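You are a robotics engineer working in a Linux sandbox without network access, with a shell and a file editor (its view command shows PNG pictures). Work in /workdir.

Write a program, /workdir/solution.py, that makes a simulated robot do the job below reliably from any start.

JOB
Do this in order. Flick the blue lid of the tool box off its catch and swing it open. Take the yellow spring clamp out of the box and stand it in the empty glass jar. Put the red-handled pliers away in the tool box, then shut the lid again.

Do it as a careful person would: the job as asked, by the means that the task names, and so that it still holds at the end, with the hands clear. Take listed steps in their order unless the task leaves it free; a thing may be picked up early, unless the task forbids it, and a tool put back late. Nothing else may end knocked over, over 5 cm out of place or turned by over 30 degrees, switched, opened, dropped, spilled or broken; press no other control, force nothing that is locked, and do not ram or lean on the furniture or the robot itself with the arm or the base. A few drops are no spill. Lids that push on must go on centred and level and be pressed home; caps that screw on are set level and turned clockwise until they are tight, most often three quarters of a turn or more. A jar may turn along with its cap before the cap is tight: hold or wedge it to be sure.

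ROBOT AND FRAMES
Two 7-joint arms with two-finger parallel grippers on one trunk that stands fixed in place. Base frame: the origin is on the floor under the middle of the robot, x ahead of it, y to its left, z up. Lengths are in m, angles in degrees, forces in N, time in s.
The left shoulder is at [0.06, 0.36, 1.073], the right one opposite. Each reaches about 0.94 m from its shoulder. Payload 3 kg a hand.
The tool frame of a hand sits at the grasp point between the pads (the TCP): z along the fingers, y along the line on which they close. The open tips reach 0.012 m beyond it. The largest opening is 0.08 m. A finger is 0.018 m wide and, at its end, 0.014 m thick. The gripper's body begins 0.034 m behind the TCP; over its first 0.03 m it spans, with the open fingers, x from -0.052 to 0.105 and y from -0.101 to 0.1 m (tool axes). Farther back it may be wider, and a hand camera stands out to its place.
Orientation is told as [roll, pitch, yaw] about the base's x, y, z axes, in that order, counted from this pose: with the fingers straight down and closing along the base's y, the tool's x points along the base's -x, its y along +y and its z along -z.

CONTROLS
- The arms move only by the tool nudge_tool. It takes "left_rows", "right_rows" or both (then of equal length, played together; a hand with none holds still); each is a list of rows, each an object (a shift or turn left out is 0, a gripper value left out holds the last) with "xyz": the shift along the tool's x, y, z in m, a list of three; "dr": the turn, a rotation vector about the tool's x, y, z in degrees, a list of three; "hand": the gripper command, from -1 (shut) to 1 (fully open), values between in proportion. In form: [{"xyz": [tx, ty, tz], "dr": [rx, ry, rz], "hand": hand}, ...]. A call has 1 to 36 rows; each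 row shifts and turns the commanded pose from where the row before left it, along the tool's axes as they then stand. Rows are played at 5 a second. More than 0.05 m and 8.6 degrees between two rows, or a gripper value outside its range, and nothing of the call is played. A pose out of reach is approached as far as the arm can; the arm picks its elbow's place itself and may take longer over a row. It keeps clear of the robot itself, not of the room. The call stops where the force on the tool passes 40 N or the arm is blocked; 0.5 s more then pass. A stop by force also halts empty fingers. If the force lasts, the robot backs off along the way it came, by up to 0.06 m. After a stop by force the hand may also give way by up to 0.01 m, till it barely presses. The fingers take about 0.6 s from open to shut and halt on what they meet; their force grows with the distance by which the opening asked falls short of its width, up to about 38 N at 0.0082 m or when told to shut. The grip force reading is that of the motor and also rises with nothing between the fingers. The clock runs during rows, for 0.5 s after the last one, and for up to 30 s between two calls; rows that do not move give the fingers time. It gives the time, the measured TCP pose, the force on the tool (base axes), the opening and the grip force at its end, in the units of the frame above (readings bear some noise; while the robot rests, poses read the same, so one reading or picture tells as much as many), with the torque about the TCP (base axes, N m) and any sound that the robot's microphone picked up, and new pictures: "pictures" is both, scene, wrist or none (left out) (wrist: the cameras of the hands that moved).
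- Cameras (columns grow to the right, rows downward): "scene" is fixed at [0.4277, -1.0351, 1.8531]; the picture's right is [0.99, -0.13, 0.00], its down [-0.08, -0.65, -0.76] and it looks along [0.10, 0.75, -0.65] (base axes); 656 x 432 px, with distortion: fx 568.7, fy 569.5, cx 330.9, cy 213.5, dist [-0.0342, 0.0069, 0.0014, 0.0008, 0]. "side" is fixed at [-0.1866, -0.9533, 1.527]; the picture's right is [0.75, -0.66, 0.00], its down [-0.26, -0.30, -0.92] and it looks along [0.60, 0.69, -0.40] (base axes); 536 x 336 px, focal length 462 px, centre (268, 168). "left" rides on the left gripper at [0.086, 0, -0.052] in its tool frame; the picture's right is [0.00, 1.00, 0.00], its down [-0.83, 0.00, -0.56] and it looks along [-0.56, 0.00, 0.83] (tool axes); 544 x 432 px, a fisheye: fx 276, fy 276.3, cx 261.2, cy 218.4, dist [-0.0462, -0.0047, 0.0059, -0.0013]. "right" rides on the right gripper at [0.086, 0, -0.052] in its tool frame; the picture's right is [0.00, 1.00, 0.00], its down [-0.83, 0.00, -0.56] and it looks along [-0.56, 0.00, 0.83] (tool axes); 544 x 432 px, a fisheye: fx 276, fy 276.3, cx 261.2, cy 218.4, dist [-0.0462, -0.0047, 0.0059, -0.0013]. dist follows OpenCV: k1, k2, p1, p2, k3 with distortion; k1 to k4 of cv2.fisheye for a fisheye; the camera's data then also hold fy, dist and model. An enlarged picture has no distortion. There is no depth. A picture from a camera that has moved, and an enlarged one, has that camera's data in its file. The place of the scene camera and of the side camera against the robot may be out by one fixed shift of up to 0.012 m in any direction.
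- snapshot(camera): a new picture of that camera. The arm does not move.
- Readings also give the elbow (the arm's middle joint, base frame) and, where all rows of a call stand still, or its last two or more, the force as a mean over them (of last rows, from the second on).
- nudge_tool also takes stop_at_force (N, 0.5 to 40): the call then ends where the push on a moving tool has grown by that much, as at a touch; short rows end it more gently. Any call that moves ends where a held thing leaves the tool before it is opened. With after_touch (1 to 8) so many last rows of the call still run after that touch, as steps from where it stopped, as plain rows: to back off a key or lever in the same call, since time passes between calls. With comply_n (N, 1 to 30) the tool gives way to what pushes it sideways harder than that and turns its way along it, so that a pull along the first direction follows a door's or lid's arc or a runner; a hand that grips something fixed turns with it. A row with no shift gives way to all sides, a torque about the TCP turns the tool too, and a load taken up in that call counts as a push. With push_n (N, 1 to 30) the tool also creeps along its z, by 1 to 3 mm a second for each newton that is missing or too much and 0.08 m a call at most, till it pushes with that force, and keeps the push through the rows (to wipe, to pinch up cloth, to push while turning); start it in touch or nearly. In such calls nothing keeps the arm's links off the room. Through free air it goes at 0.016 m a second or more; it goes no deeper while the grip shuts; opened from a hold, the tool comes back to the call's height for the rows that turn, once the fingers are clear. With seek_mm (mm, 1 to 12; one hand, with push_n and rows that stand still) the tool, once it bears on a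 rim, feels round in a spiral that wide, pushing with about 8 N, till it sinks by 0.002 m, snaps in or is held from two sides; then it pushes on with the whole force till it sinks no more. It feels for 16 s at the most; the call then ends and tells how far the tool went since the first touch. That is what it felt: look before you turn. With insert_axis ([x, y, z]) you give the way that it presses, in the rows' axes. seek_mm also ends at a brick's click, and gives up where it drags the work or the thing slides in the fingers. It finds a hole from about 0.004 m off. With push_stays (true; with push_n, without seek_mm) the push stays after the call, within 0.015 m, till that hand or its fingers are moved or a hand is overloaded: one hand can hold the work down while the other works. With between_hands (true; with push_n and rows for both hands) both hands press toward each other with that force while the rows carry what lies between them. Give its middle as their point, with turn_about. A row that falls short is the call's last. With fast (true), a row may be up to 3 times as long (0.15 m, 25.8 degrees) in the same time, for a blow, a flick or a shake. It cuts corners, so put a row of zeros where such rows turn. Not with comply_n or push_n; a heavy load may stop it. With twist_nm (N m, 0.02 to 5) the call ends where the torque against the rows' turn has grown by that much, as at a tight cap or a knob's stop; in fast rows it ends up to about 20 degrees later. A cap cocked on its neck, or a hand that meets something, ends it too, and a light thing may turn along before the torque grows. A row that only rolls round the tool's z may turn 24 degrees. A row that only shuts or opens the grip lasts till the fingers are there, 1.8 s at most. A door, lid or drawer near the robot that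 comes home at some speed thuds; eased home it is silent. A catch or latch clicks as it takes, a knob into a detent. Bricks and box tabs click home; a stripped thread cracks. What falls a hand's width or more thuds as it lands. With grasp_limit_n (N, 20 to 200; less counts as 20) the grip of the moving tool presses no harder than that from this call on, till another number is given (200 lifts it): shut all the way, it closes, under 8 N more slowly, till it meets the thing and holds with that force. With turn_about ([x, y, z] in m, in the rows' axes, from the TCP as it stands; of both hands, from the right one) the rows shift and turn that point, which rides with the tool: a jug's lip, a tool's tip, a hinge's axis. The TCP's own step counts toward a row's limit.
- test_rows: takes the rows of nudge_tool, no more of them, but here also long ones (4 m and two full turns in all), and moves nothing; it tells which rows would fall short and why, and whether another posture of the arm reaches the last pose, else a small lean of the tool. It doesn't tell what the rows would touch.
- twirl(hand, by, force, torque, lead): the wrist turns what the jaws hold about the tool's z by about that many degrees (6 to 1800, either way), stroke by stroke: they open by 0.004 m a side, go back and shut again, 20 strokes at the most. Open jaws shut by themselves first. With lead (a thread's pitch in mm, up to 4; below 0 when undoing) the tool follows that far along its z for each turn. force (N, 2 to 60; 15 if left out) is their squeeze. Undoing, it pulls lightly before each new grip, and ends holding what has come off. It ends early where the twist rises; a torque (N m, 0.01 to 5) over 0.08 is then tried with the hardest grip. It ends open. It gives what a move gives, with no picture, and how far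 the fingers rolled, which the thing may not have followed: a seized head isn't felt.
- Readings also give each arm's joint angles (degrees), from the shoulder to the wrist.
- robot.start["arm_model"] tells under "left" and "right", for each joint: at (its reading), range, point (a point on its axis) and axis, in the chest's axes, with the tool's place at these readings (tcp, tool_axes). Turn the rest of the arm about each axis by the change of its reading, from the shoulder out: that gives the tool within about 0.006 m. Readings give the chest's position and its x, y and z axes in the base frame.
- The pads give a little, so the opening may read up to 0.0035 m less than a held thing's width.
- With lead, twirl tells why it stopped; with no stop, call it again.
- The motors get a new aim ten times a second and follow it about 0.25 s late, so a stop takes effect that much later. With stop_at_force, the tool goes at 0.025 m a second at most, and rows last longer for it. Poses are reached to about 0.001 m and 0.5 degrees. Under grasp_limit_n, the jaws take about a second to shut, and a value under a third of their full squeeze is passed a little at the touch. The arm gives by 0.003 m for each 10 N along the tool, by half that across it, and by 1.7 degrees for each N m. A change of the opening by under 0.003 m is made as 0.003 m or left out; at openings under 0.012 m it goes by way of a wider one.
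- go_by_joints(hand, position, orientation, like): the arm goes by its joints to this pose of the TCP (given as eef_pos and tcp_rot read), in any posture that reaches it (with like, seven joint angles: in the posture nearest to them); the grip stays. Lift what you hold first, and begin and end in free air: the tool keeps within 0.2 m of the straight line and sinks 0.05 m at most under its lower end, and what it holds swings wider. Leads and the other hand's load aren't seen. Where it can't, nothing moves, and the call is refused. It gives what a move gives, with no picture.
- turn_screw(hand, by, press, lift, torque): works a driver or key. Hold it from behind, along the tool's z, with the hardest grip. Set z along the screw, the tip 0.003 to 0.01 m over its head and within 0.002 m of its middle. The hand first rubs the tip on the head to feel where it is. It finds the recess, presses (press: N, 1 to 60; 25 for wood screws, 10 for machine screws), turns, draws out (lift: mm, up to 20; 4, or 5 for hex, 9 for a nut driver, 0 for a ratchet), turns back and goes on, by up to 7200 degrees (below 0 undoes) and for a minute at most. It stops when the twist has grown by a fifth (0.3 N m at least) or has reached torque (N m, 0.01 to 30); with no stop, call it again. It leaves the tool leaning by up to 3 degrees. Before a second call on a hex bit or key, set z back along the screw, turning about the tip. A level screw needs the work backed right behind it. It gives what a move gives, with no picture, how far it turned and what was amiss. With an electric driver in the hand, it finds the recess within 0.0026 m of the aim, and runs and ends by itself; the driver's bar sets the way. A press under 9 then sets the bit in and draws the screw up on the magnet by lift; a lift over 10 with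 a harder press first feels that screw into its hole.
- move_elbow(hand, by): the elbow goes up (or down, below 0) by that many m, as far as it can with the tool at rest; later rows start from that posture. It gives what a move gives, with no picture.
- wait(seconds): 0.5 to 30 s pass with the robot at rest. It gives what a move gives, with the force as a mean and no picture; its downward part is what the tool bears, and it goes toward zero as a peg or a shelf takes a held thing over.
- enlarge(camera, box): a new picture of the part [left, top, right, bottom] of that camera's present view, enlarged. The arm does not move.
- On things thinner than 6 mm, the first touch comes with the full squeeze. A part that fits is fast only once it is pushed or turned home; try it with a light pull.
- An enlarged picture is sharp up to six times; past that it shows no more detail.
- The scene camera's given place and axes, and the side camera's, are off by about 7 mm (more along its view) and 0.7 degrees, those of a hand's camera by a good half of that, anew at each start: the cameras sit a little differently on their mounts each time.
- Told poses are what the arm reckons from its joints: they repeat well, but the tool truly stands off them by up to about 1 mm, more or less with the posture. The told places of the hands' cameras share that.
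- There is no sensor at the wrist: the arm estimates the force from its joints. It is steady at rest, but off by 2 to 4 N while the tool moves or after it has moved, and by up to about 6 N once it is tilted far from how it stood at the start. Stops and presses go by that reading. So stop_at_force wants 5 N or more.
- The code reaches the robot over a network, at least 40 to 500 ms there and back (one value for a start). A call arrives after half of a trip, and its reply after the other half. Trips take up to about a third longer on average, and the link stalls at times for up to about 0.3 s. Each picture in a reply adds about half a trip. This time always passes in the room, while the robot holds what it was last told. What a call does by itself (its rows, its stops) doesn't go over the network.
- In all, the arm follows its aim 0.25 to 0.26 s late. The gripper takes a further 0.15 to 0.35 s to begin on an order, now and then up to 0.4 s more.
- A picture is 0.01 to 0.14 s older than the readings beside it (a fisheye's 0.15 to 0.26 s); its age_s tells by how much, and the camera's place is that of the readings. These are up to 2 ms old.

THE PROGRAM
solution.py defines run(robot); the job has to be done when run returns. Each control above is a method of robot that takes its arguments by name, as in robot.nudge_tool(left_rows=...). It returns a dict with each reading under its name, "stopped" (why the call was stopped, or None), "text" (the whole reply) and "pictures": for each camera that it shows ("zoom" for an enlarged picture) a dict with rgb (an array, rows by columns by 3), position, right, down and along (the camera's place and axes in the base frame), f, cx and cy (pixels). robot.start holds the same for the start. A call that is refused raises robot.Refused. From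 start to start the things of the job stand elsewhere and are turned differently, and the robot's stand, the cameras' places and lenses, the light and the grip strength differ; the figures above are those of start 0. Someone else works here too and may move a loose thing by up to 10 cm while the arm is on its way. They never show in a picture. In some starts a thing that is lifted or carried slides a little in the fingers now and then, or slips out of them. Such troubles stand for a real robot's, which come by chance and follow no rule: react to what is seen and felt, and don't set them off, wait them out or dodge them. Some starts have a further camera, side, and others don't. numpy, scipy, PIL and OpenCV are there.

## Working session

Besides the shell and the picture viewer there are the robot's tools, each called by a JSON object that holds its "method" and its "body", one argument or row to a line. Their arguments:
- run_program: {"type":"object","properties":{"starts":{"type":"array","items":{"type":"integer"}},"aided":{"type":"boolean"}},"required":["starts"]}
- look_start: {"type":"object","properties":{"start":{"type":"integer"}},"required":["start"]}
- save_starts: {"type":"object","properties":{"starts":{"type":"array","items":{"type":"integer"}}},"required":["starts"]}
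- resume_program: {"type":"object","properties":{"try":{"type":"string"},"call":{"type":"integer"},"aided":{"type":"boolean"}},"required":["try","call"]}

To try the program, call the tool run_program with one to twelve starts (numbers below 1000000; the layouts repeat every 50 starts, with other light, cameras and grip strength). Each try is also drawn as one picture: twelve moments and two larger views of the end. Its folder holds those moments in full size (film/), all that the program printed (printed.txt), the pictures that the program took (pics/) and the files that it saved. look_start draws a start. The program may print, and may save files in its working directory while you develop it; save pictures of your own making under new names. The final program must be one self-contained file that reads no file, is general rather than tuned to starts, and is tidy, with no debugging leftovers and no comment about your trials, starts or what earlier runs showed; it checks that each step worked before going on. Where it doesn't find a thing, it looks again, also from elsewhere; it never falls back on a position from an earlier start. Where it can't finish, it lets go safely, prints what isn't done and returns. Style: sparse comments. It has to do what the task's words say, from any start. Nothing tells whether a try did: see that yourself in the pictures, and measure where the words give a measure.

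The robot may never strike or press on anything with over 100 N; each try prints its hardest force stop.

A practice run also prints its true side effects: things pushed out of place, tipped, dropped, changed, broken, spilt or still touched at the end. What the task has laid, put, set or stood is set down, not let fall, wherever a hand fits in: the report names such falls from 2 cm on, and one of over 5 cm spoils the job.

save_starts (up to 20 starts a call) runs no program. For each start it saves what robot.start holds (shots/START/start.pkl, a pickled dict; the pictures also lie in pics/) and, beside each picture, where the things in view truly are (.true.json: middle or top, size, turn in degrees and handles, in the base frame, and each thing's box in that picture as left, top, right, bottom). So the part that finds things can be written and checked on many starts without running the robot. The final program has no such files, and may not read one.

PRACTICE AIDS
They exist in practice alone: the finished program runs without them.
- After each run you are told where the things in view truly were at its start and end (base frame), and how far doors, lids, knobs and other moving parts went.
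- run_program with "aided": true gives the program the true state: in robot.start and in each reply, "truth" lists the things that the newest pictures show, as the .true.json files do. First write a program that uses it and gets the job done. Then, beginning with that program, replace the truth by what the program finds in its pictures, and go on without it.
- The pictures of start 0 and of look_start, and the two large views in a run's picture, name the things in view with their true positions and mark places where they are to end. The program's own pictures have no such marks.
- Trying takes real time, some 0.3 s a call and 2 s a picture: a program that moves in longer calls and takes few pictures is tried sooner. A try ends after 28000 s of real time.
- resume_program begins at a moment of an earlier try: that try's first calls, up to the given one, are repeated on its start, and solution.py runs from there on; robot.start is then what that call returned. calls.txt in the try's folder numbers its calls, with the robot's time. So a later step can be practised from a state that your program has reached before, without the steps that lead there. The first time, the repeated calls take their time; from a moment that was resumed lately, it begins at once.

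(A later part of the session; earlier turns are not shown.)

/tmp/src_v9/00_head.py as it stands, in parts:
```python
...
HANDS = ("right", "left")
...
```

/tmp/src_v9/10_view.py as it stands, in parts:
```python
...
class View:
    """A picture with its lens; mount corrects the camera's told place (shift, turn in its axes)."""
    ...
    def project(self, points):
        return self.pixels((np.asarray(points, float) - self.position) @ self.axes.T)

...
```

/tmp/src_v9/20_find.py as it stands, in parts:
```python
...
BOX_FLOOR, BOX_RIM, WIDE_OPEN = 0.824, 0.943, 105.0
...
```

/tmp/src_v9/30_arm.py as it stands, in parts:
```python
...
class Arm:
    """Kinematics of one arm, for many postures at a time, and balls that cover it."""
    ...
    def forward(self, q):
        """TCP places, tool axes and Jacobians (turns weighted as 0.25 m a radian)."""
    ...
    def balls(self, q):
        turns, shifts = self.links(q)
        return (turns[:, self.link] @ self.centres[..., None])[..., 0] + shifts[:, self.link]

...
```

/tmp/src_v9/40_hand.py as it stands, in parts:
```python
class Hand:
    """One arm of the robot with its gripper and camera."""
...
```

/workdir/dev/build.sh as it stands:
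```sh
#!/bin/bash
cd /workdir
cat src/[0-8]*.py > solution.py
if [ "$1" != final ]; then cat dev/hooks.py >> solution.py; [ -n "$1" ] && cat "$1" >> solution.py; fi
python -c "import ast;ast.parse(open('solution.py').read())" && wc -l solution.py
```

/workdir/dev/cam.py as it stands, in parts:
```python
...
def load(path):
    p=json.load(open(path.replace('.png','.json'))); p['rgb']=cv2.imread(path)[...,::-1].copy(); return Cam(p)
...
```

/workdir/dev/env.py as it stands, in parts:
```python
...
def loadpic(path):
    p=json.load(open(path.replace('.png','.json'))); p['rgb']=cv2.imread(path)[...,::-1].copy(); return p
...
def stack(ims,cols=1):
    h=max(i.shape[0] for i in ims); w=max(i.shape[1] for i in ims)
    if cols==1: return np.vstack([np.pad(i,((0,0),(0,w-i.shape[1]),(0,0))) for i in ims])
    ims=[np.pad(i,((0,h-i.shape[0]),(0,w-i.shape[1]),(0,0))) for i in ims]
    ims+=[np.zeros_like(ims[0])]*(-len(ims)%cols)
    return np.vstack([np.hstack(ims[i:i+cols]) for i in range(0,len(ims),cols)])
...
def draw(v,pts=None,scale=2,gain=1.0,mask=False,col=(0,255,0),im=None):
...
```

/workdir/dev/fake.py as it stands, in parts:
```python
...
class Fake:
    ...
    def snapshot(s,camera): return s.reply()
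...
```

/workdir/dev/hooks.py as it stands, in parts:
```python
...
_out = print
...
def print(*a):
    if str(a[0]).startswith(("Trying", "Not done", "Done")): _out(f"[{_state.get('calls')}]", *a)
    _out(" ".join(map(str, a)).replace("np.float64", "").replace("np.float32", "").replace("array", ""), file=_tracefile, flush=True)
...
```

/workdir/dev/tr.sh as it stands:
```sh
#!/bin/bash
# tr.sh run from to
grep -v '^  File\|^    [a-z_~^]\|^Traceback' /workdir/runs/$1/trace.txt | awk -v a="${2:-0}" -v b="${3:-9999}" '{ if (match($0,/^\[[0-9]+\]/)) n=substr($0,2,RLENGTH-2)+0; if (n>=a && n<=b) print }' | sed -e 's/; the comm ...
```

```bash
cd /workdir; W=230 dev/tr.sh 056_start5028 66 100; ls runs/055_start5028/pics | tail -30; cat dev/resume_head.py
```

```text
[66] nudge right t=113.0 [0.5863, -0.4671, 1.0837] [-2.0, -69.2, 32.0] F [-1.5, 1.8, -0.2] op 0.08 0.1 q [-50, -12, 27, 142, 102, 53, -127]
== stow_pliers
== locate
[67] nudge right t=117.2 [0.4192, -0.402, 1.3301] [0.1, 0.1, 44.8] F [0.3, 0.1, 0.4] op 0.08 0.0 q [-60, -39, 31, 109, 20, 105, -74]
 travel right [-56. -38. 30. 109. 18. 104. -72.] True
[68] nudge left t=119.8 [0.611, 0.3807, 1.1218] [0.1, 0.0, -0.2] F [-1.6, -0.5, -0.9] op 0.08 0.1 q [-31, -1, 29, 112, 0, 69, -3]
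 travel left [-33. -2. 31. 113. 1. 69. -3.] True
[69] look left 
 > find_lying 16 ['pliers'] (([ 0.6525, 0.5262, 299.375 ]), (0.9149364))
== hover
[70] go_by left t=122.7 [0.6084, 0.3292, 1.1864] [0.3, -6.7, -13.1] F [-0.5, 0.6, -1.3] op 0.08 0.1 q [-57, -12, 55, 111, 12, 70, -19]
[71] go_by left t=124.1 [0.6186, 0.2741, 1.1615] [3.0, -4.7, -25.7] F [-0.7, 0.9, 0.4] op 0.08 0.1 q [-77, -19, 78, 109, 19, 70, -31]
[72] go_by left t=125.7 [0.6748, 0.3184, 1.1273] [18.7, 15.1, -40.8] F [-0.4, -1.3, 1.0] op 0.08 0.1 q [-104, -46, 92, 96, 23, 76, -56]
[73] go_by left t=127.2 [0.6994, 0.4435, 0.9372] [-0.1, 42.9, -60.5] F [-0.9, -0.9, -0.5] op 0.08 0.0 q [-130, -71, 106, 84, 26, 82, -80]
 travel left [-129. -72. 105. 84. 26. 82. -81.] True
[74] look left 
 > find_lying 17 ['pliers'] (([ 0.65 , 0.5305, 299. ]), (0.96553576))
[75] nudge left t=129.2 [0.6496, 0.5301, 0.8857] [0.0, 27.8, -61.2] F [-1.0, -0.4, -0.8] op 0.08 0.1 q [-131, -63, 110, 104, 36, 61, -93]
[76] look left 
 > find_lying 18 ['pliers'] (([ 0.6509, 0.5281, 299. ]), (0.9918712))
[77] nudge left t=130.4 [0.65, 0.5279, 0.8633] [0.0, 27.9, -61.1] F [-0.5, -0.9, 1.6] op 0.08 0.1 q [-132, -65, 112, 104, 37, 60, -93]
[78] nudge left t=132.9 [0.6513, 0.5283, 0.8354] [0.0, 27.8, -61.1] F [-0.7, 0.1, 1.9] op 0.08 0.1 q [-134, -67, 114, 103, 39, 58, -92]
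[79] nudge left t=134.8 [0.6513, 0.5282, 0.8355] [0.0, 27.8, -61.1] F [-0.9, -0.1, 1.6] op 0.0489 23.8 q [-134, -67, 114, 103, 39, 58, -92]
[80] nudge left t=137.0 [0.6513, 0.5282, 0.8355] [0.0, 27.8, -61.1] F [-0.8, 0.1, 1.7] op 0.08 0.0 q [-134, -67, 114, 103, 39, 58, -92]
[81] nudge left t=140.1 [0.6967, 0.4449, 0.9374] [0.4, 43.0, -60.7] F [-1.9, -0.9, 1.0] op 0.08 0.0 q [-129, -71, 106, 85, 25, 80, -81]
Trying to put the pliers in the box: the fingers closed badly on the pliers.
== stow_pliers
== locate
[82] nudge left t=145.3 [0.5977, 0.4281, 1.1016] [-0.2, -20.0, 44.7] F [-0.7, 0.9, -1.9] op 0.08 0.0 q [-98, -68, 71, 125, 63, 72, -2]
 travel left [-98. -68. 71. 125. 62. 72. -2.] True
[83] look left pliers: [0.642, 0.529, 0.828] yaw=-61.0 tilt=1 foot=[0.818, 0.837]
 > find_lying 19 ['pliers'] (([ 0.6488, 0.5251, 299. ]), (0.89231294))
== hover
[84] nudge left t=150.3 [0.6953, 0.4415, 0.9377] [-0.3, 42.8, -61.1] F [-0.5, -0.1, 1.1] op 0.08 0.0 q [-129, -70, 106, 85, 24, 81, -80]
 travel left [-129. -69. 107. 86. 23. 80. -80.] True
[85] look left 
 > find_lying 20 ['pliers'] (([ 0.6485, 0.5287, 298.625 ]), (0.96546))
[86] nudge left t=152.0 [0.6488, 0.528, 0.8853] [0.0, 27.9, -61.3] F [0.4, -0.8, -0.8] op 0.08 0.0 q [-131, -63, 110, 104, 36, 61, -93]
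[87] look left 
 > find_lying 21 ['pliers'] (([ 0.6495, 0.5288, 298.625 ]), (0.9890512))
[88] nudge left t=153.3 [0.6492, 0.5289, 0.8631] [0.0, 28.1, -61.2] F [-0.7, -0.9, -0.4] op 0.08 0.1 q [-132, -65, 112, 104, 37, 60, -93]
[89] nudge left t=155.7 [0.6496, 0.5289, 0.8353] [0.0, 28.1, -61.2] F [-0.5, -1.6, 0.7] op 0.08 0.1 q [-134, -66, 114, 104, 38, 58, -92]
[90] nudge left t=157.6 [0.6497, 0.529, 0.8353] [0.0, 28.0, -61.2] F [-0.2, -0.6, 0.2] op 0.049 24.0 q [-134, -66, 114, 104, 38, 58, -92]
[91] nudge left t=160.6 [0.6951, 0.4454, 0.9375] [0.0, 42.7, -61.4] F [-0.6, -1.4, -1.9] op 0.049 23.7 q [-129, -69, 106, 86, 24, 79, -81]
[92] look left pliers: [0.686, 0.446, 0.931] yaw=-61.0 tilt=14 foot=[0.903, 0.959]
 > find_held 22 ['pliers'] (([-0.0059, 0.0001, 0.0074]), ([ 152.75 , 1.875, -180. ]), (0.9697657534811231))
 > fit_held 22 ['pliers'] (([-0.0053, -0.0015, 0.0052]), ([152.4161, -0.0062, 179.7089]), (0.9324324324324325))
 bite 15.7
== aim_at_box
[93] nudge left t=165.6 [0.7126, 0.001, 1.0605] [0.2, 0.1, 0.4] F [0.3, 0.1, -2.1] op 0.049 23.7 q [-116, -62, 105, 59, 58, 93, 9]
 travel left [-116. -61. 105. 59. 58. 93. 8.] True
[94] look left pliers: [0.713, -0.007, 1.052] yaw=0.0 tilt=29 foot=[1.003, 1.101]
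 > fit_box 23 [] (([ 0.717 , -0.0035, 0.1036]), (105.02633076154514), (0.8571428571428571))
[95] nudge left t=168.3 [0.7125, -0.0054, 1.0277] [0.1, 7.5, 42.1] F [-0.8, -0.8, -2.4] op 0.049 24.1 q [-120, -64, 107, 56, 65, 96, 50]
 travel left [-120. -64. 107. 56. 65. 97. 50.] True
[96] look left pliers: [0.717, -0.011, 1.02] yaw=42.0 tilt=22 foot=[0.98, 1.059]
 > find_held 24 ['pliers'] (([-0.0043, -0.0015, 0.0078]), ([155.1537, -2.4576, 179.7093]), (0.958823673608568))
 > fit_held 24 ['pliers'] (([-0.0036, -0. , 0.0034]), ([ 155.1427, -0.0963, -178.4633]), (0.881578947368421))
 bite 17.4
== lay_down
[97] nudge left t=176.5 [0.7137, -0.0036, 0.8495] [0.2, 7.5, 42.3] F [0.4, -1.2, -2.8] op 0.049 24.0 q [-117, -75, 113, 66, 71, 82, 45]
[98] nudge left t=178.3 [0.7138, -0.0037, 0.8436] [0.2, 7.5, 42.2] F [-0.4, -1.4, -3.2] op 0.049 23.7 q [-117, -76, 114, 65, 72, 81, 45] stopped in row 6 (left hand): the force on the tool changed by as much as was asked; the comm
[99] nudge left t=180.8 [0.7131, -0.0043, 0.8439] [0.1, 7.4, 42.2] F [-0.1, -0.3, -0.7] op 0.065 0.0 q [-117, -75, 114, 66, 72, 81, 44]
[100] nudge left t=184.0 [0.7127, -0.0053, 1.0274] [0.3, 7.7, 42.2] F [-0.1, -0.4, -2.4] op 0.065 0.1 q [-120, -64, 107, 56, 65, 96, 50]
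083_left.json
083_left.png
089_left.json
089_left.png
091_left.json
091_left.png
100_left.json
100_left.png
103_left.json
103_left.png
105_left.json
105_left.png
108_left.json
108_left.png
112_left.json
112_left.png
116_left.json
116_left.png
120_left.json
120_left.png
124_left.json
124_left.png
128_left.json
128_left.png
132_left.json
132_left.png
135_left.json
135_left.png
139_left.json
139_left.png
def _resumed(robot):
    r = robot.wait(seconds=0.5)
    for k, v in r.items():
        if k != "pictures": robot.start[k] = v
    pics = {}
    for h in HANDS: pics[h] = robot.snapshot(camera=h)["pictures"][h]
    robot.start["pictures"] = pics
    return Job(robot)
```

```bash
cd /workdir; python - <<'E'
import json,glob,numpy as np
for f in sorted(glob.glob('runs/055_start5028/pics/*_left.json'))[-18:]:
    d=json.load(open(f)); print(f[-14:], {k:(np.round(v,3).tolist() if isinstance(v,list) else v) for k,v in d.items() if k in('position','along','right')})
E
cat > /tmp/x.py <<'E'
def _run(robot):
    r = robot.start
    _out({k: v for k, v in r.items() if k.startswith("left") or k in ("stopped",)})
E
dev/build.sh /tmp/x.py
```

```text
/020_left.json {'position': [0.487, -0.001, 1.051], 'right': [-0.001, -1.0, -0.001], 'along': [0.827, -0.0, -0.562]}
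/024_left.json {'position': [0.52, -0.0, 1.052], 'right': [-0.002, -1.0, 0.002], 'along': [0.819, -0.002, -0.574]}
/034_left.json {'position': [0.829, -0.002, 1.28], 'right': [-0.008, -1.0, -0.003], 'along': [0.42, -0.0, -0.907]}
/083_left.json {'position': [0.523, 0.378, 1.171], 'right': [0.004, 1.0, -0.007], 'along': [0.562, -0.008, -0.827]}
/089_left.json {'position': [0.682, 0.466, 1.034], 'right': [0.876, 0.482, -0.001], 'along': [-0.074, 0.133, -0.988]}
/091_left.json {'position': [0.624, 0.573, 0.971], 'right': [0.869, 0.494, -0.001], 'along': [0.053, -0.096, -0.994]}
/100_left.json {'position': [0.526, 0.356, 1.121], 'right': [-0.706, 0.709, -0.001], 'along': [0.574, 0.571, -0.587]}
/103_left.json {'position': [0.68, 0.466, 1.034], 'right': [0.878, 0.479, -0.001], 'along': [-0.074, 0.134, -0.988]}
/105_left.json {'position': [0.623, 0.572, 0.97], 'right': [0.877, 0.481, 0.0], 'along': [0.052, -0.095, -0.994]}
/108_left.json {'position': [0.68, 0.467, 1.034], 'right': [0.877, 0.481, -0.001], 'along': [-0.076, 0.136, -0.988]}
/112_left.json {'position': [0.526, 0.356, 1.12], 'right': [-0.71, 0.704, -0.003], 'along': [0.573, 0.575, -0.585]}
/116_left.json {'position': [0.526, 0.356, 1.121], 'right': [-0.708, 0.706, -0.005], 'along': [0.574, 0.571, -0.587]}
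/120_left.json {'position': [0.527, 0.356, 1.121], 'right': [-0.706, 0.708, -0.002], 'along': [0.573, 0.57, -0.589]}
/124_left.json {'position': [0.525, 0.356, 1.12], 'right': [-0.707, 0.707, -0.004], 'along': [0.575, 0.572, -0.585]}
/128_left.json {'position': [0.526, 0.356, 1.12], 'right': [-0.706, 0.708, -0.001], 'along': [0.576, 0.574, -0.582]}
/132_left.json {'position': [0.526, 0.357, 1.12], 'right': [-0.706, 0.708, -0.001], 'along': [0.574, 0.571, -0.588]}
/135_left.json {'position': [0.526, 0.356, 1.121], 'right': [-0.706, 0.708, -0.005], 'along': [0.575, 0.57, -0.587]}
/139_left.json {'position': [0.526, 0.355, 1.12], 'right': [-0.71, 0.704, -0.003], 'along': [0.572, 0.574, -0.585]}
1719 solution.py
```

{"method": "resume_program", "body": {
  "try": "055_start5028",
  "call": 87
}}

```text
start 5028: the program ran to its end; ended at 155 s after 0 calls; force stops 0; side effects: none; picture: runs/057_start5028/film.png
truly, at the start (base frame, m): tool box lid middle [0.729, 0.0, 0.987], turned to -0.0 degrees (shut 0.0, open 105.0); preserving jar middle [0.642, -0.432, 0.876], turned -63.0 degrees; pliers middle [0.643, 0.529, 0.828], turned -61.0 degrees; cheese safe right door middle [0.489, 0.57, 1.3], turned to 0.0 degrees (shut 0.0, open 95.0)
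truly, at the end (base frame, m): tool box lid middle [0.892, -0.001, 1.038], turned to 103.7 degrees (shut 0.0, open 105.0); spring clamp middle [0.653, -0.45, 0.904], turned -49.0 degrees; preserving jar middle [0.642, -0.433, 0.876], turned -63.0 degrees; pliers middle [0.66, 0.574, 0.828], turned -73.0 degrees; tool box top [0.719, -0.001, 0.824], turned -90.0 degrees; 500 g brass weight middle [0.83, 0.452, 0.847], turned -90.0 degrees; 200 g brass weight middle [0.83, 0.514, 0.84], turned -90.0 degrees; 100 g brass weight middle [0.83, 0.576, 0.836], turned -90.0 degrees; 50 g brass weight middle [0.83, 0.638, 0.833], turned -90.0 degrees; jam table cover drawer middle [0.809, 0.598, 0.715], slid to 0.0 (shut 0.0, open 0.352); jam table lid drawer middle [0.809, 0.271, 0.715], slid to 0.0 (shut 0.0, open 0.352); balance weights pan middle [1.0, 0.452, 0.931], turned to -0.0 degrees (shut -9.0, open 9.0); 20 g brass weight middle [0.83, 0.7, 0.829], turned -90.0 degrees; balance beam middle [1.0, 0.57, 0.891], turned to 0.0 degrees (shut -7.0, open 7.0); counter balance middle [1.0, 0.57, 0.895], turned -90.0 degrees; balance goods pan middle [1.0, 0.688, 0.931], turned to -0.0 degrees (shut -9.0, open 9.0)
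truly, parts that move: tool box lid turns from 0 (shut) to 105 (open) degrees: -0 at the start, -0 to 103.7 on the way, 103.7 at the end; cheese safe right door turns from 0 (shut) to 95 (open) degrees: 0 at the start, 0 to 0 on the way, 0 at the end; slow cooker heat dial turns from 210 (shut) to 0 (open) degrees: 210 at the start, 210 to 210 on the way, 210 at the end; jam table spoon drawer slides from 0 (shut) to 352 (open) mm: 0 at the start, 0 to 0 on the way, 0 at the end; left hot plate heat dial turns from 210 (shut) to 0 (open) degrees: 210 at the start, 210 to 210 on the way, 210 at the end; jam table lid drawer slides from 0 (shut) to 352 (open) mm: 0 at the start, 0 to 0 on the way, 0 at the end; poppy tin lid turns from 0 (shut) to 105 (open) degrees: -0 at the start, -0 to -0 on the way, -0 at the end; sesame tin lid turns from 0 (shut) to 105 (open) degrees: -0 at the start, -0 to -0 on the way, -0 at the end
{'stopped': None, 'left_eef_pos': [0.6944, 0.4439, 0.9374], 'left_tcp_rot': [0.0, 43.1, -61.3], 'left_ft_force': [-0.5, -0.7, -0.5], 'left_wrist_torque': [0.1, 0.1, -0.02], 'left_opening': 0.08, 'left_finger_force': 0.1, 'left_joint angles': [-127.9, -72.0, 104.3, 85.8, 26.8, 80.7, -82.0], 'left_elbow': [0.312, 0.167, 1.151]}
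```

{"method": "resume_program", "body": {
  "try": "055_start5028",
  "call": 91
}}

```text
start 5028: the program ran to its end; ended at 169 s after 0 calls; force stops 0; side effects: none; picture: runs/058_start5028/film.png
truly, at the start (base frame, m): tool box lid middle [0.729, 0.0, 0.987], turned to -0.0 degrees (shut 0.0, open 105.0); preserving jar middle [0.642, -0.432, 0.876], turned -63.0 degrees; pliers middle [0.643, 0.529, 0.828], turned -61.0 degrees; cheese safe right door middle [0.489, 0.57, 1.3], turned to 0.0 degrees (shut 0.0, open 95.0)
truly, at the end (base frame, m): tool box lid middle [0.892, -0.001, 1.037], turned to 105.0 degrees (shut 0.0, open 105.0); spring clamp middle [0.653, -0.45, 0.904], turned -49.0 degrees; preserving jar middle [0.642, -0.433, 0.876], turned -63.0 degrees; pliers middle [0.66, 0.574, 0.828], turned -73.0 degrees; tool box top [0.717, -0.001, 0.824], turned -90.0 degrees; 500 g brass weight middle [0.83, 0.452, 0.847], turned -90.0 degrees; 200 g brass weight middle [0.83, 0.514, 0.84], turned -90.0 degrees; 100 g brass weight middle [0.83, 0.576, 0.836], turned -90.0 degrees; 50 g brass weight middle [0.83, 0.638, 0.833], turned -90.0 degrees; jam table cover drawer middle [0.809, 0.598, 0.715], slid to 0.0 (shut 0.0, open 0.352); jam table lid drawer middle [0.809, 0.271, 0.715], slid to 0.0 (shut 0.0, open 0.352); 20 g brass weight middle [0.83, 0.7, 0.829], turned -90.0 degrees; balance weights pan middle [1.0, 0.452, 0.931], turned to -0.0 degrees (shut -9.0, open 9.0); balance beam middle [1.0, 0.57, 0.891], turned to 0.0 degrees (shut -7.0, open 7.0); counter balance middle [1.0, 0.57, 0.895], turned -90.0 degrees; balance goods pan middle [1.0, 0.688, 0.931], turned to -0.0 degrees (shut -9.0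, open 9.0)
truly, parts that move: tool box lid turns from 0 (shut) to 105 (open) degrees: -0 at the start, -0 to 105 on the way, 105 at the end; cheese safe right door turns from 0 (shut) to 95 (open) degrees: 0 at the start, 0 to 0 on the way, 0 at the end; jam table cover drawer slides from 0 (shut) to 352 (open) mm: 0 at the start, 0 to 0 on the way, 0 at the end; jam table lid drawer slides from 0 (shut) to 352 (open) mm: 0 at the start, 0 to 0 on the way, 0 at the end; balance weights pan turns from -9 (shut) to 9 (open) degrees: -0 at the start, -0 to -0 on the way, -0 at the end; balance beam turns from -7 (shut) to 7 (open) degrees: 0 at the start, 0 to 0 on the way, 0 at the end; balance goods pan turns from -9 (shut) to 9 (open) degrees: -0 at the start, -0 to -0 on the way, -0 at the end
{'stopped': 'stopped in row 20 (left hand): the arm was blocked (forearm on something outside); the commanded pose is now the measured one', 'left_eef_pos': [0.6917, 0.4511, 0.9259], 'left_tcp_rot': [9.9, 53.9, -57.7], 'left_ft_force': [-1.2, -0.7, 0.3], 'left_wrist_torque': [-0.02, 0.04, 0.01], 'left_opening': 0.08, 'left_finger_force': 0.2, 'left_joint angles': [-123.5, -77.9, 103.3, 90.0, 21.2, 74.1, -78.1], 'left_elbow': [0.3, 0.1429, 1.121], "left joints allow a turn about the tool's z of": [160.0, -210.0]}
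```

```bash
cd /workdir; cat dev/env.py; python - <<'E'
import sys,pickle,numpy as np
sys.path.insert(0,'dev')
from env import *
start=pickle.load(open('shots/1028/start.pkl','rb'))
arm=Arm(start,'left')
q=np.array([-123.5, -77.9, 103.3, 90.0, 21.2, 74.1, -78.1])
print(arm.forward(q)[0])
b=arm.balls(q)[0]
for c,r,l in zip(b,arm.radii,arm.link): print(l,c.round(3),r,'bottom',round(c[2]-r,3))
print(BOX_RIM)
E
ls runs/058_start5028/film
```

```text
import pickle,json,glob,sys,time
for f in sorted(glob.glob('/workdir/src/[0-8]*.py')): exec(compile(open(f).read(),f,'exec'))
np.set_printoptions(precision=4,suppress=True,linewidth=200)
def loadpic(path):
    p=json.load(open(path.replace('.png','.json'))); p['rgb']=cv2.imread(path)[...,::-1].copy(); return p
def start(s): return pickle.load(open(f'/workdir/shots/{s}/start.pkl','rb'))
def mounts(s):
    st=start(s); return {h:find_mount(st['pictures'][h],st[h+'_opening'])[0] for h in HANDS}
def rect(v,o,ex,ey,ru,rv,res,gain=1,step=0.01):
    us=np.arange(ru[0],ru[1],res*np.sign(ru[1]-ru[0])); vs=np.arange(rv[0],rv[1],res*np.sign(rv[1]-rv[0]))
    g=np.array(o)+us[None,:,None]*np.array(ex)+vs[:,None,None]*np.array(ey)
    uv=v.project(g).astype(np.float32)
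    im=cv2.remap(v.rgb,uv[...,0],uv[...,1],cv2.INTER_CUBIC)
    im=np.clip(255*(im[...,::-1]/255.*gain)**0.7,0,255).astype(np.uint8).copy()
    U=[(i,a) for a in np.arange(-1,1.5,step) for i in [np.abs(us-a).argmin()] if abs(us[i]-a)<res]
    V=[(i,a) for a in np.arange(-1,1.5,step) for i in [np.abs(vs-a).argmin()] if abs(vs[i]-a)<res]
    for i,a in U:
        cv2.putText(im,'%d'%round(a*1000),(int(i)-10,12),0,0.33,(0,255,255))
        for j,b in V: im[j,i]=(0,255,255)
    for j,b in V: cv2.putText(im,'%d'%round(b*1000),(1,int(j)+4),0,0.33,(0,255,255))
    return im
def stack(ims,cols=1):
    h=max(i.shape[0] for i in ims); w=max(i.shape[1] for i in ims)
    if cols==1: return np.vstack([np.pad(i,((0,0),(0,w-i.shape[1]),(0,0))) for i in ims])
    ims=[np.pad(i,((0,h-i.shape[0]),(0,w-i.shape[1]),(0,0))) for i in ims]
    ims+=[np.zeros_like(ims[0])]*(-len(ims)%cols)
    return np.vstack([np.hstack(ims[i:i+cols]) for i in range(0,len(ims),cols)])
def tool_pose(view):
    """tool pose from the told camera place"""
    R=view.axes.T@CAMERA_AXES
    u,_,v=np.linalg.svd(R); R=u@v
    return view.position-R@CAMERA_PLACE,R
_m={}
def wview(path,s,opening=0.08):
    h='left' if 'left' in path else 'right'
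    if s not in _m: _m[s]=mounts(s)
    p=loadpic(path); pose=tool_pose(View(p)); v=View(p,_m[s][h]); v.mask_gripper(pose,opening); v.pose=pose; return v
def draw(v,pts=None,scale=2,gain=1.0,mask=False,col=(0,255,0),im=None):
    if im is None:
        im=np.clip(255*(v.rgb[...,::-1]/255.*gain)**0.7,0,255).astype(np.uint8)
        if mask: im=(im*(0.5+0.5*v.open[...,None])).astype(np.uint8)
        im=cv2.resize(im,None,fx=scale,fy=scale,interpolation=cv2.INTER_CUBIC)
    if pts is not None:
        for u in v.project(np.reshape(pts,(-1,3))):
            if np.abs(u).max()<2000: cv2.circle(im,tuple(((u+0.5)*scale-0.5).round().astype(int).tolist()),1,col,-1)
    return im
def things(s,cam='scene'):
    d=json.load(open(f'/workdir/shots/{s}/pics/000_{cam}.true.json'))
    L=d if isinstance(d,list) else [v for v in d.values() if isinstance(v,list)][0]
    return {t['name']:t for t in L}
def all_things(s):
    T={}
    for cam in ('side','scene','left','right'):
        try: T.update(things(s,cam))
        except FileNotFoundError: pass
    return T
def start_box(s):
    l=all_things(s)['tool box lid']; ax=l['axis']; yaw=np.degrees(np.arctan2(-ax[0],ax[1])); c=place([*l['pivot'][:2],yaw],[-0.106,0,0]); return np.array([*c[:2],yaw])
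[[0.6917 0.4511 0.9255]]
3 [0.195 0.156 1.125] 0.068 bottom 1.057
4 [0.295 0.127 1.068] 0.064 bottom 1.004
4 [0.3   0.143 1.121] 0.064 bottom 1.057
4 [0.304 0.16  1.173] 0.064 bottom 1.109
5 [0.423 0.123 1.117] 0.064 bottom 1.053
5 [0.481 0.16  1.105] 0.06 bottom 1.045
5 [0.526 0.216 1.128] 0.05 bottom 1.078
5 [0.564 0.261 1.145] 0.036 bottom 1.109
5 [0.605 0.288 1.138] 0.038 bottom 1.1
5 [0.656 0.312 1.117] 0.054 bottom 1.063
5 [0.663 0.284 1.076] 0.055 bottom 1.021
6 [0.666 0.267 1.052] 0.055 bottom 0.997
6 [0.763 0.259 1.072] 0.052 bottom 1.02
6 [0.747 0.301 1.04 ] 0.052 bottom 0.988
6 [0.732 0.343 1.008] 0.052 bottom 0.956
0.943
00_155s.png
01_155s.png
02_155s.png
03_163s.png
04_163s.png
05_163s.png
06_163s.png
07_163s.png
08_163s.png
09_169s.png
10_169s.png
11_169s.png
```

View /workdir/runs/058_start5028/film.png

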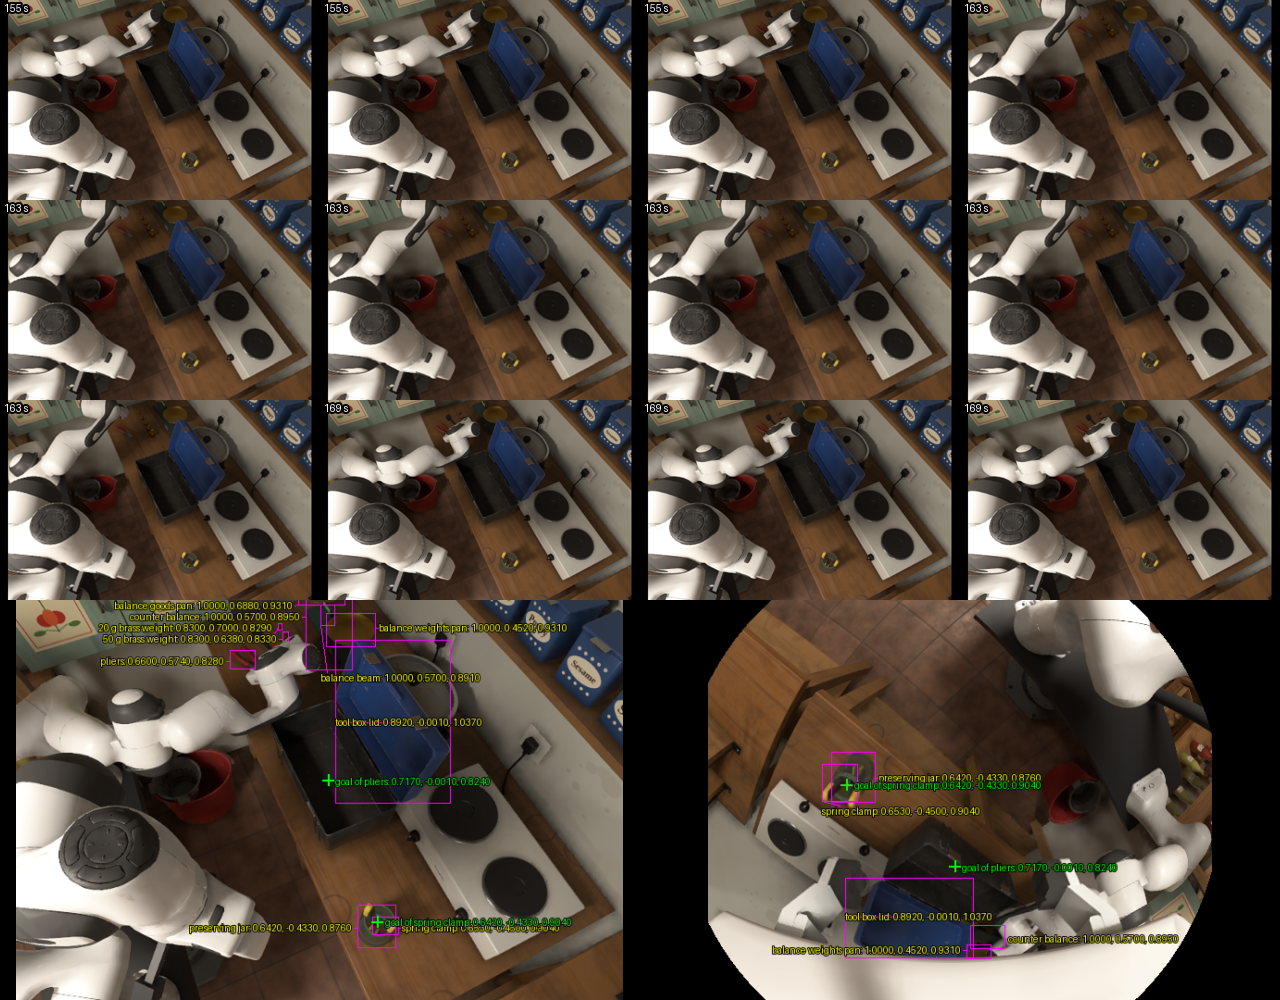

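```bash
cd /workdir; ls runs/058_start5028 runs/058_start5028/pics; cat > /tmp/x.py <<'E'
def _run(robot):
    robot.snapshot(camera="scene")
    try: robot.snapshot(camera="side")
    except Exception as e: _out("no side")
    robot.snapshot(camera="right")
    robot.snapshot(camera="left")
    robot.enlarge(camera="scene", box=[200, 0, 420, 150])
E
dev/build.sh /tmp/x.py
```

```text
runs/058_start5028:
calls.txt
film
film.png
log.pkl
printed.txt
solution.py
trace.txt
1723 solution.pyls: cannot access 'runs/058_start5028/pics': No such file or directory
```

{"method": "resume_program", "body": {
  "try": "055_start5028",
  "call": 91
}}

```text
start 5028: the program ran to its end; ended at 170 s after 5 calls; force stops 0; side effects: tool box is still touched; picture: runs/059_start5028/film.png
truly, at the start (base frame, m): tool box lid middle [0.729, 0.0, 0.987], turned to -0.0 degrees (shut 0.0, open 105.0); preserving jar middle [0.642, -0.432, 0.876], turned -63.0 degrees; pliers middle [0.643, 0.529, 0.828], turned -61.0 degrees; cheese safe right door middle [0.489, 0.57, 1.3], turned to 0.0 degrees (shut 0.0, open 95.0)
truly, at the end (base frame, m): tool box lid middle [0.892, -0.001, 1.037], turned to 105.0 degrees (shut 0.0, open 105.0); spring clamp middle [0.653, -0.45, 0.904], turned -49.0 degrees; preserving jar middle [0.642, -0.433, 0.876], turned -63.0 degrees; pliers middle [0.66, 0.574, 0.828], turned -73.0 degrees; tool box top [0.717, -0.001, 0.824], turned -90.0 degrees; 500 g brass weight middle [0.83, 0.452, 0.847], turned -90.0 degrees; 200 g brass weight middle [0.83, 0.514, 0.84], turned -90.0 degrees; 100 g brass weight middle [0.83, 0.576, 0.836], turned -90.0 degrees; 50 g brass weight middle [0.83, 0.638, 0.833], turned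 -90.0 degrees; jam table cover drawer middle [0.809, 0.598, 0.715], slid to 0.0 (shut 0.0, open 0.352); jam table lid drawer middle [0.809, 0.271, 0.715], slid to 0.0 (shut 0.0, open 0.352); 20 g brass weight middle [0.83, 0.7, 0.829], turned -90.0 degrees; balance weights pan middle [1.0, 0.452, 0.931], turned to -0.0 degrees (shut -9.0, open 9.0); balance beam middle [1.0, 0.57, 0.891], turned to 0.0 degrees (shut -7.0, open 7.0); counter balance middle [1.0, 0.57, 0.895], turned -90.0 degrees; balance goods pan middle [1.0, 0.688, 0.931], turned to -0.0 degrees (shut -9.0, open 9.0)
truly, parts that move: tool box lid turns from 0 (shut) to 105 (open) degrees: -0 at the start, -0 to 105 on the way, 105 at the end; cheese safe right door turns from 0 (shut) to 95 (open) degrees: 0 at the start, 0 to 0 on the way, 0 at the end; jam table cover drawer slides from 0 (shut) to 352 (open) mm: 0 at the start, 0 to 0 on the way, 0 at the end; jam table lid drawer slides from 0 (shut) to 352 (open) mm: 0 at the start, 0 to 0 on the way, 0 at the end; balance weights pan turns from -9 (shut) to 9 (open) degrees: -0 at the start, -0 to -0 on the way, -0 at the end; balance beam turns from -7 (shut) to 7 (open) degrees: 0 at the start, 0 to 0 on the way, 0 at the end; balance goods pan turns from -9 (shut) to 9 (open) degrees: -0 at the start, -0 to -0 on the way, -0 at the end
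```

```bash
cd /workdir; ls runs/059_start5028/pics; python - <<'E'
import sys
sys.path.insert(0,'dev')
from env import *
st=start(1028)
arm=Arm(st,'left')
q=np.array([-123.5, -77.9, 103.3, 90.0, 21.2, 74.1, -78.1])
b=arm.balls(q)[0]
ims=[]
for f in sorted(glob.glob('runs/059_start5028/pics/*.png')):
    if 'left' in f: continue
    p=loadpic(f); v=View(p)
    sc=2 if 'zoom' not in f else 1.5
    im=draw(v,scale=sc)
    for c,r in zip(b,arm.radii):
        u=v.project(c[None])[0]; u2=v.project((c+r*np.array(p['right']))[None])[0]
        cv2.circle(im,tuple(((u+.5)*sc).round().astype(int).tolist()),int(np.linalg.norm(u2-u)*sc),(0,255,0),1)
    cv2.imwrite('pics/blk_'+f.split('_')[-1],im); print(f,im.shape)
E
```

```text
116_scene.json
116_scene.png
117_side.json
117_side.png
118_right.json
118_right.png
119_left.json
119_left.png
120_zoom.json
120_zoom.png
runs/059_start5028/pics/116_scene.png (864, 1312, 3)
runs/059_start5028/pics/117_side.png (672, 1072, 3)
runs/059_start5028/pics/118_right.png (864, 1088, 3)
runs/059_start5028/pics/120_zoom.png (656, 984, 3)
```

View /workdir/pics/blk_zoom.png

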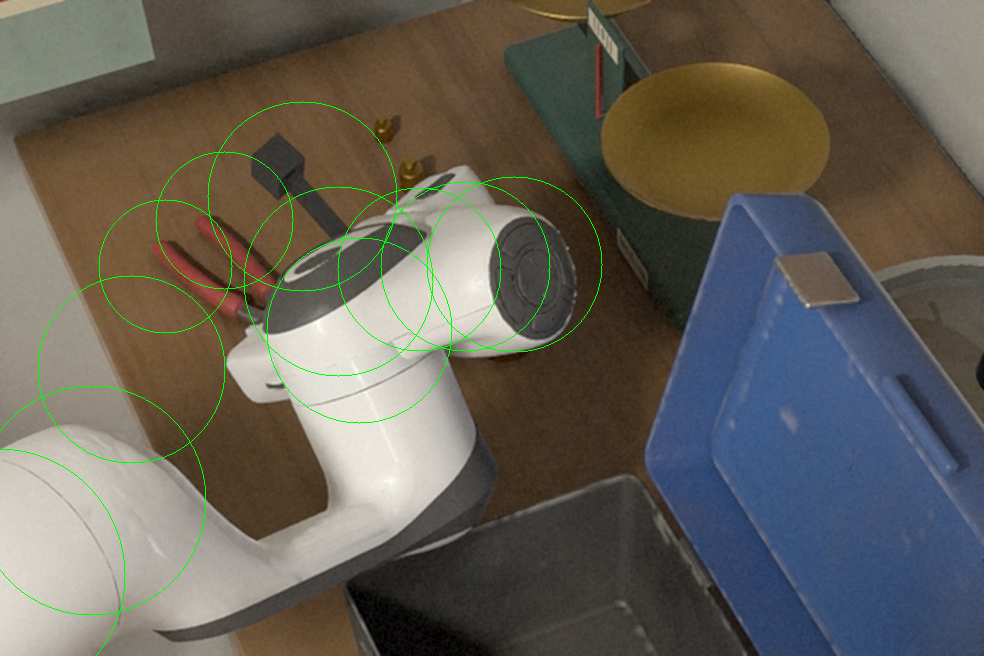

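View /workdir/pics/blk_right.png

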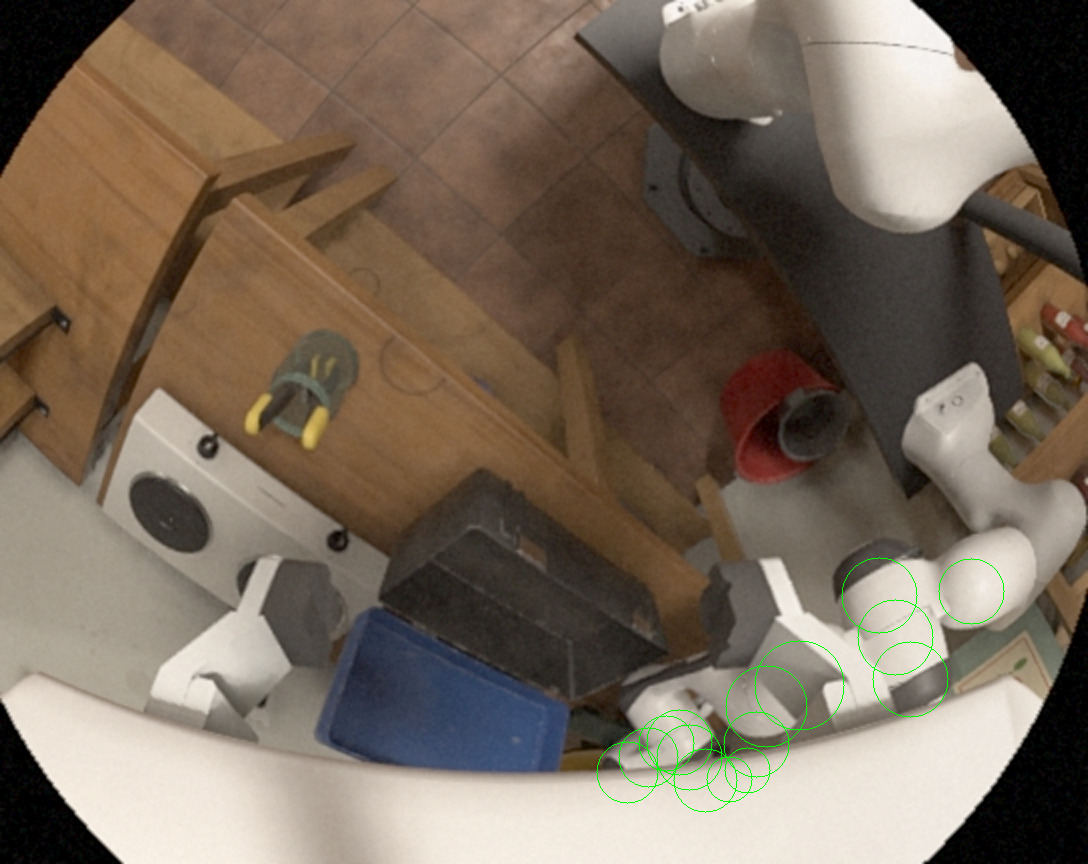

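```bash
cd /workdir; grep -n "bulge" /tmp/src_v*/30_arm.py | head -30; cat > dev/overlay.py <<'E'
import sys
sys.path.insert(0,'/workdir/dev')
from env import *
def overlay(p,arms,qs,sc=2):
    v=View(p); im=draw(v,scale=sc)
    for arm,q in zip(arms,qs):
        for c,r in zip(arm.balls(np.array(q))[0],arm.radii):
            if (c-v.position)@np.array(p['along'])<0.1: continue
            u=v.project(c[None])[0]; u2=v.project((c+r*np.array(p['right']))[None])[0]
            if np.abs(u).max()<3000: cv2.circle(im,tuple(((u+.5)*sc).round().astype(int).tolist()),int(np.linalg.norm(u2-u)*sc),(0,255,0),1)
    return im
if __name__=='__main__':
    ims=[]
    for s in map(int,sys.argv[1:]):
        st=start(s)
        for cam in ('scene','side'):
            if cam in st['pictures']:
                ims.append(overlay(st['pictures'][cam],[Arm(st,h) for h in HANDS],[st[h+'_joint angles'] for h in HANDS],1))
    cv2.imwrite('/workdir/pics/ov.png',stack(ims,2))
E
python dev/overlay.py 1000 1003 1028
```

```text
/tmp/src_v1/30_arm.py:24:        bulge = unit(np.cross(hub - wrist, finger))
/tmp/src_v1/30_arm.py:27:        balls += [(5, wrist - d * fore + b * bulge, r) for d, b, r in (
/tmp/src_v2/30_arm.py:24:        bulge = unit(np.cross(hub - wrist, finger))
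/tmp/src_v2/30_arm.py:27:        balls += [(5, wrist - d * fore + b * bulge, r) for d, b, r in (
/tmp/src_v3/30_arm.py:24:        bulge = unit(np.cross(hub - wrist, finger))
/tmp/src_v3/30_arm.py:27:        balls += [(5, wrist - d * fore + b * bulge, r) for d, b, r in (
/tmp/src_v4/30_arm.py:24:        bulge = unit(np.cross(hub - wrist, finger))
/tmp/src_v4/30_arm.py:27:        balls += [(5, wrist - d * fore + b * bulge, r) for d, b, r in (
/tmp/src_v5/30_arm.py:24:        bulge = unit(np.cross(hub - wrist, finger))
/tmp/src_v5/30_arm.py:27:        balls += [(5, wrist - d * fore + b * bulge, r) for d, b, r in (
/tmp/src_v6/30_arm.py:24:        bulge = unit(np.cross(hub - wrist, finger))
/tmp/src_v6/30_arm.py:27:        balls += [(5, wrist - d * fore + b * bulge, r) for d, b, r in (
/tmp/src_v7/30_arm.py:24:        bulge = unit(np.cross(hub - wrist, finger))
/tmp/src_v7/30_arm.py:27:        balls += [(5, wrist - d * fore + b * bulge, r) for d, b, r in (
/tmp/src_v8/30_arm.py:24:        bulge = unit(np.cross(hub - wrist, finger))
/tmp/src_v8/30_arm.py:27:        balls += [(5, wrist - d * fore + b * bulge, r) for d, b, r in (
/tmp/src_v9/30_arm.py:24:        bulge = unit(np.cross(hub - wrist, finger))
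/tmp/src_v9/30_arm.py:27:        balls += [(5, wrist - d * fore + b * bulge, r) for d, b, r in (
```

View /workdir/pics/ov.png

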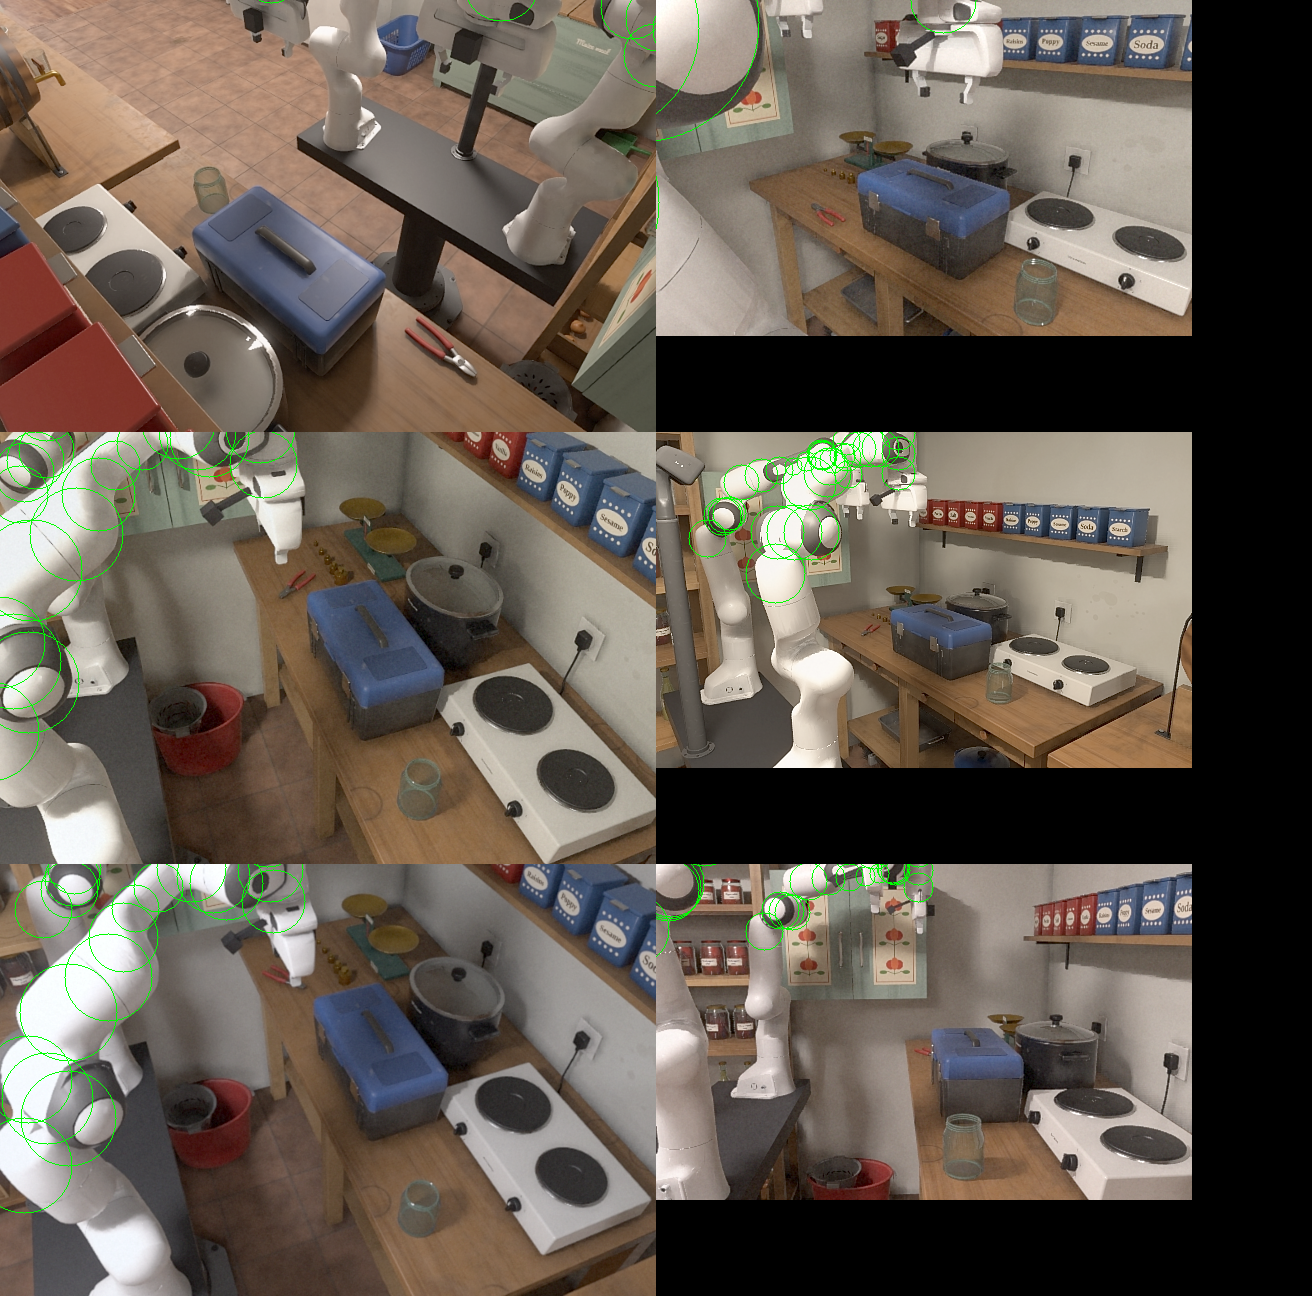

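```bash
cd /workdir; cat > /tmp/x.py <<'E'
_order0 = Hand.order
_shots = []
def _order(self, control, **k):
    out = _order0(self, control, **k)
    q = np.concatenate([self.readings[h + "_joint angles"] for h in HANDS])
    if not _shots or min(np.abs(q - s["q"]).max() for s in _shots) > 35:
        pics = {}
        for cam in ("scene", "side"):
            if cam in self.robot.start["pictures"]:
                pics[cam] = self.robot.snapshot(camera=cam)["pictures"][cam]
        _shots.append(dict(q=q, pics=pics))
        pickle.dump((_shots, {k: v for k, v in self.robot.start.items() if k != "pictures"}), open("shots.pkl", "wb"))
    return out
Hand.order = _order
E
dev/build.sh /tmp/x.py
```

```text
1730 solution.py
```

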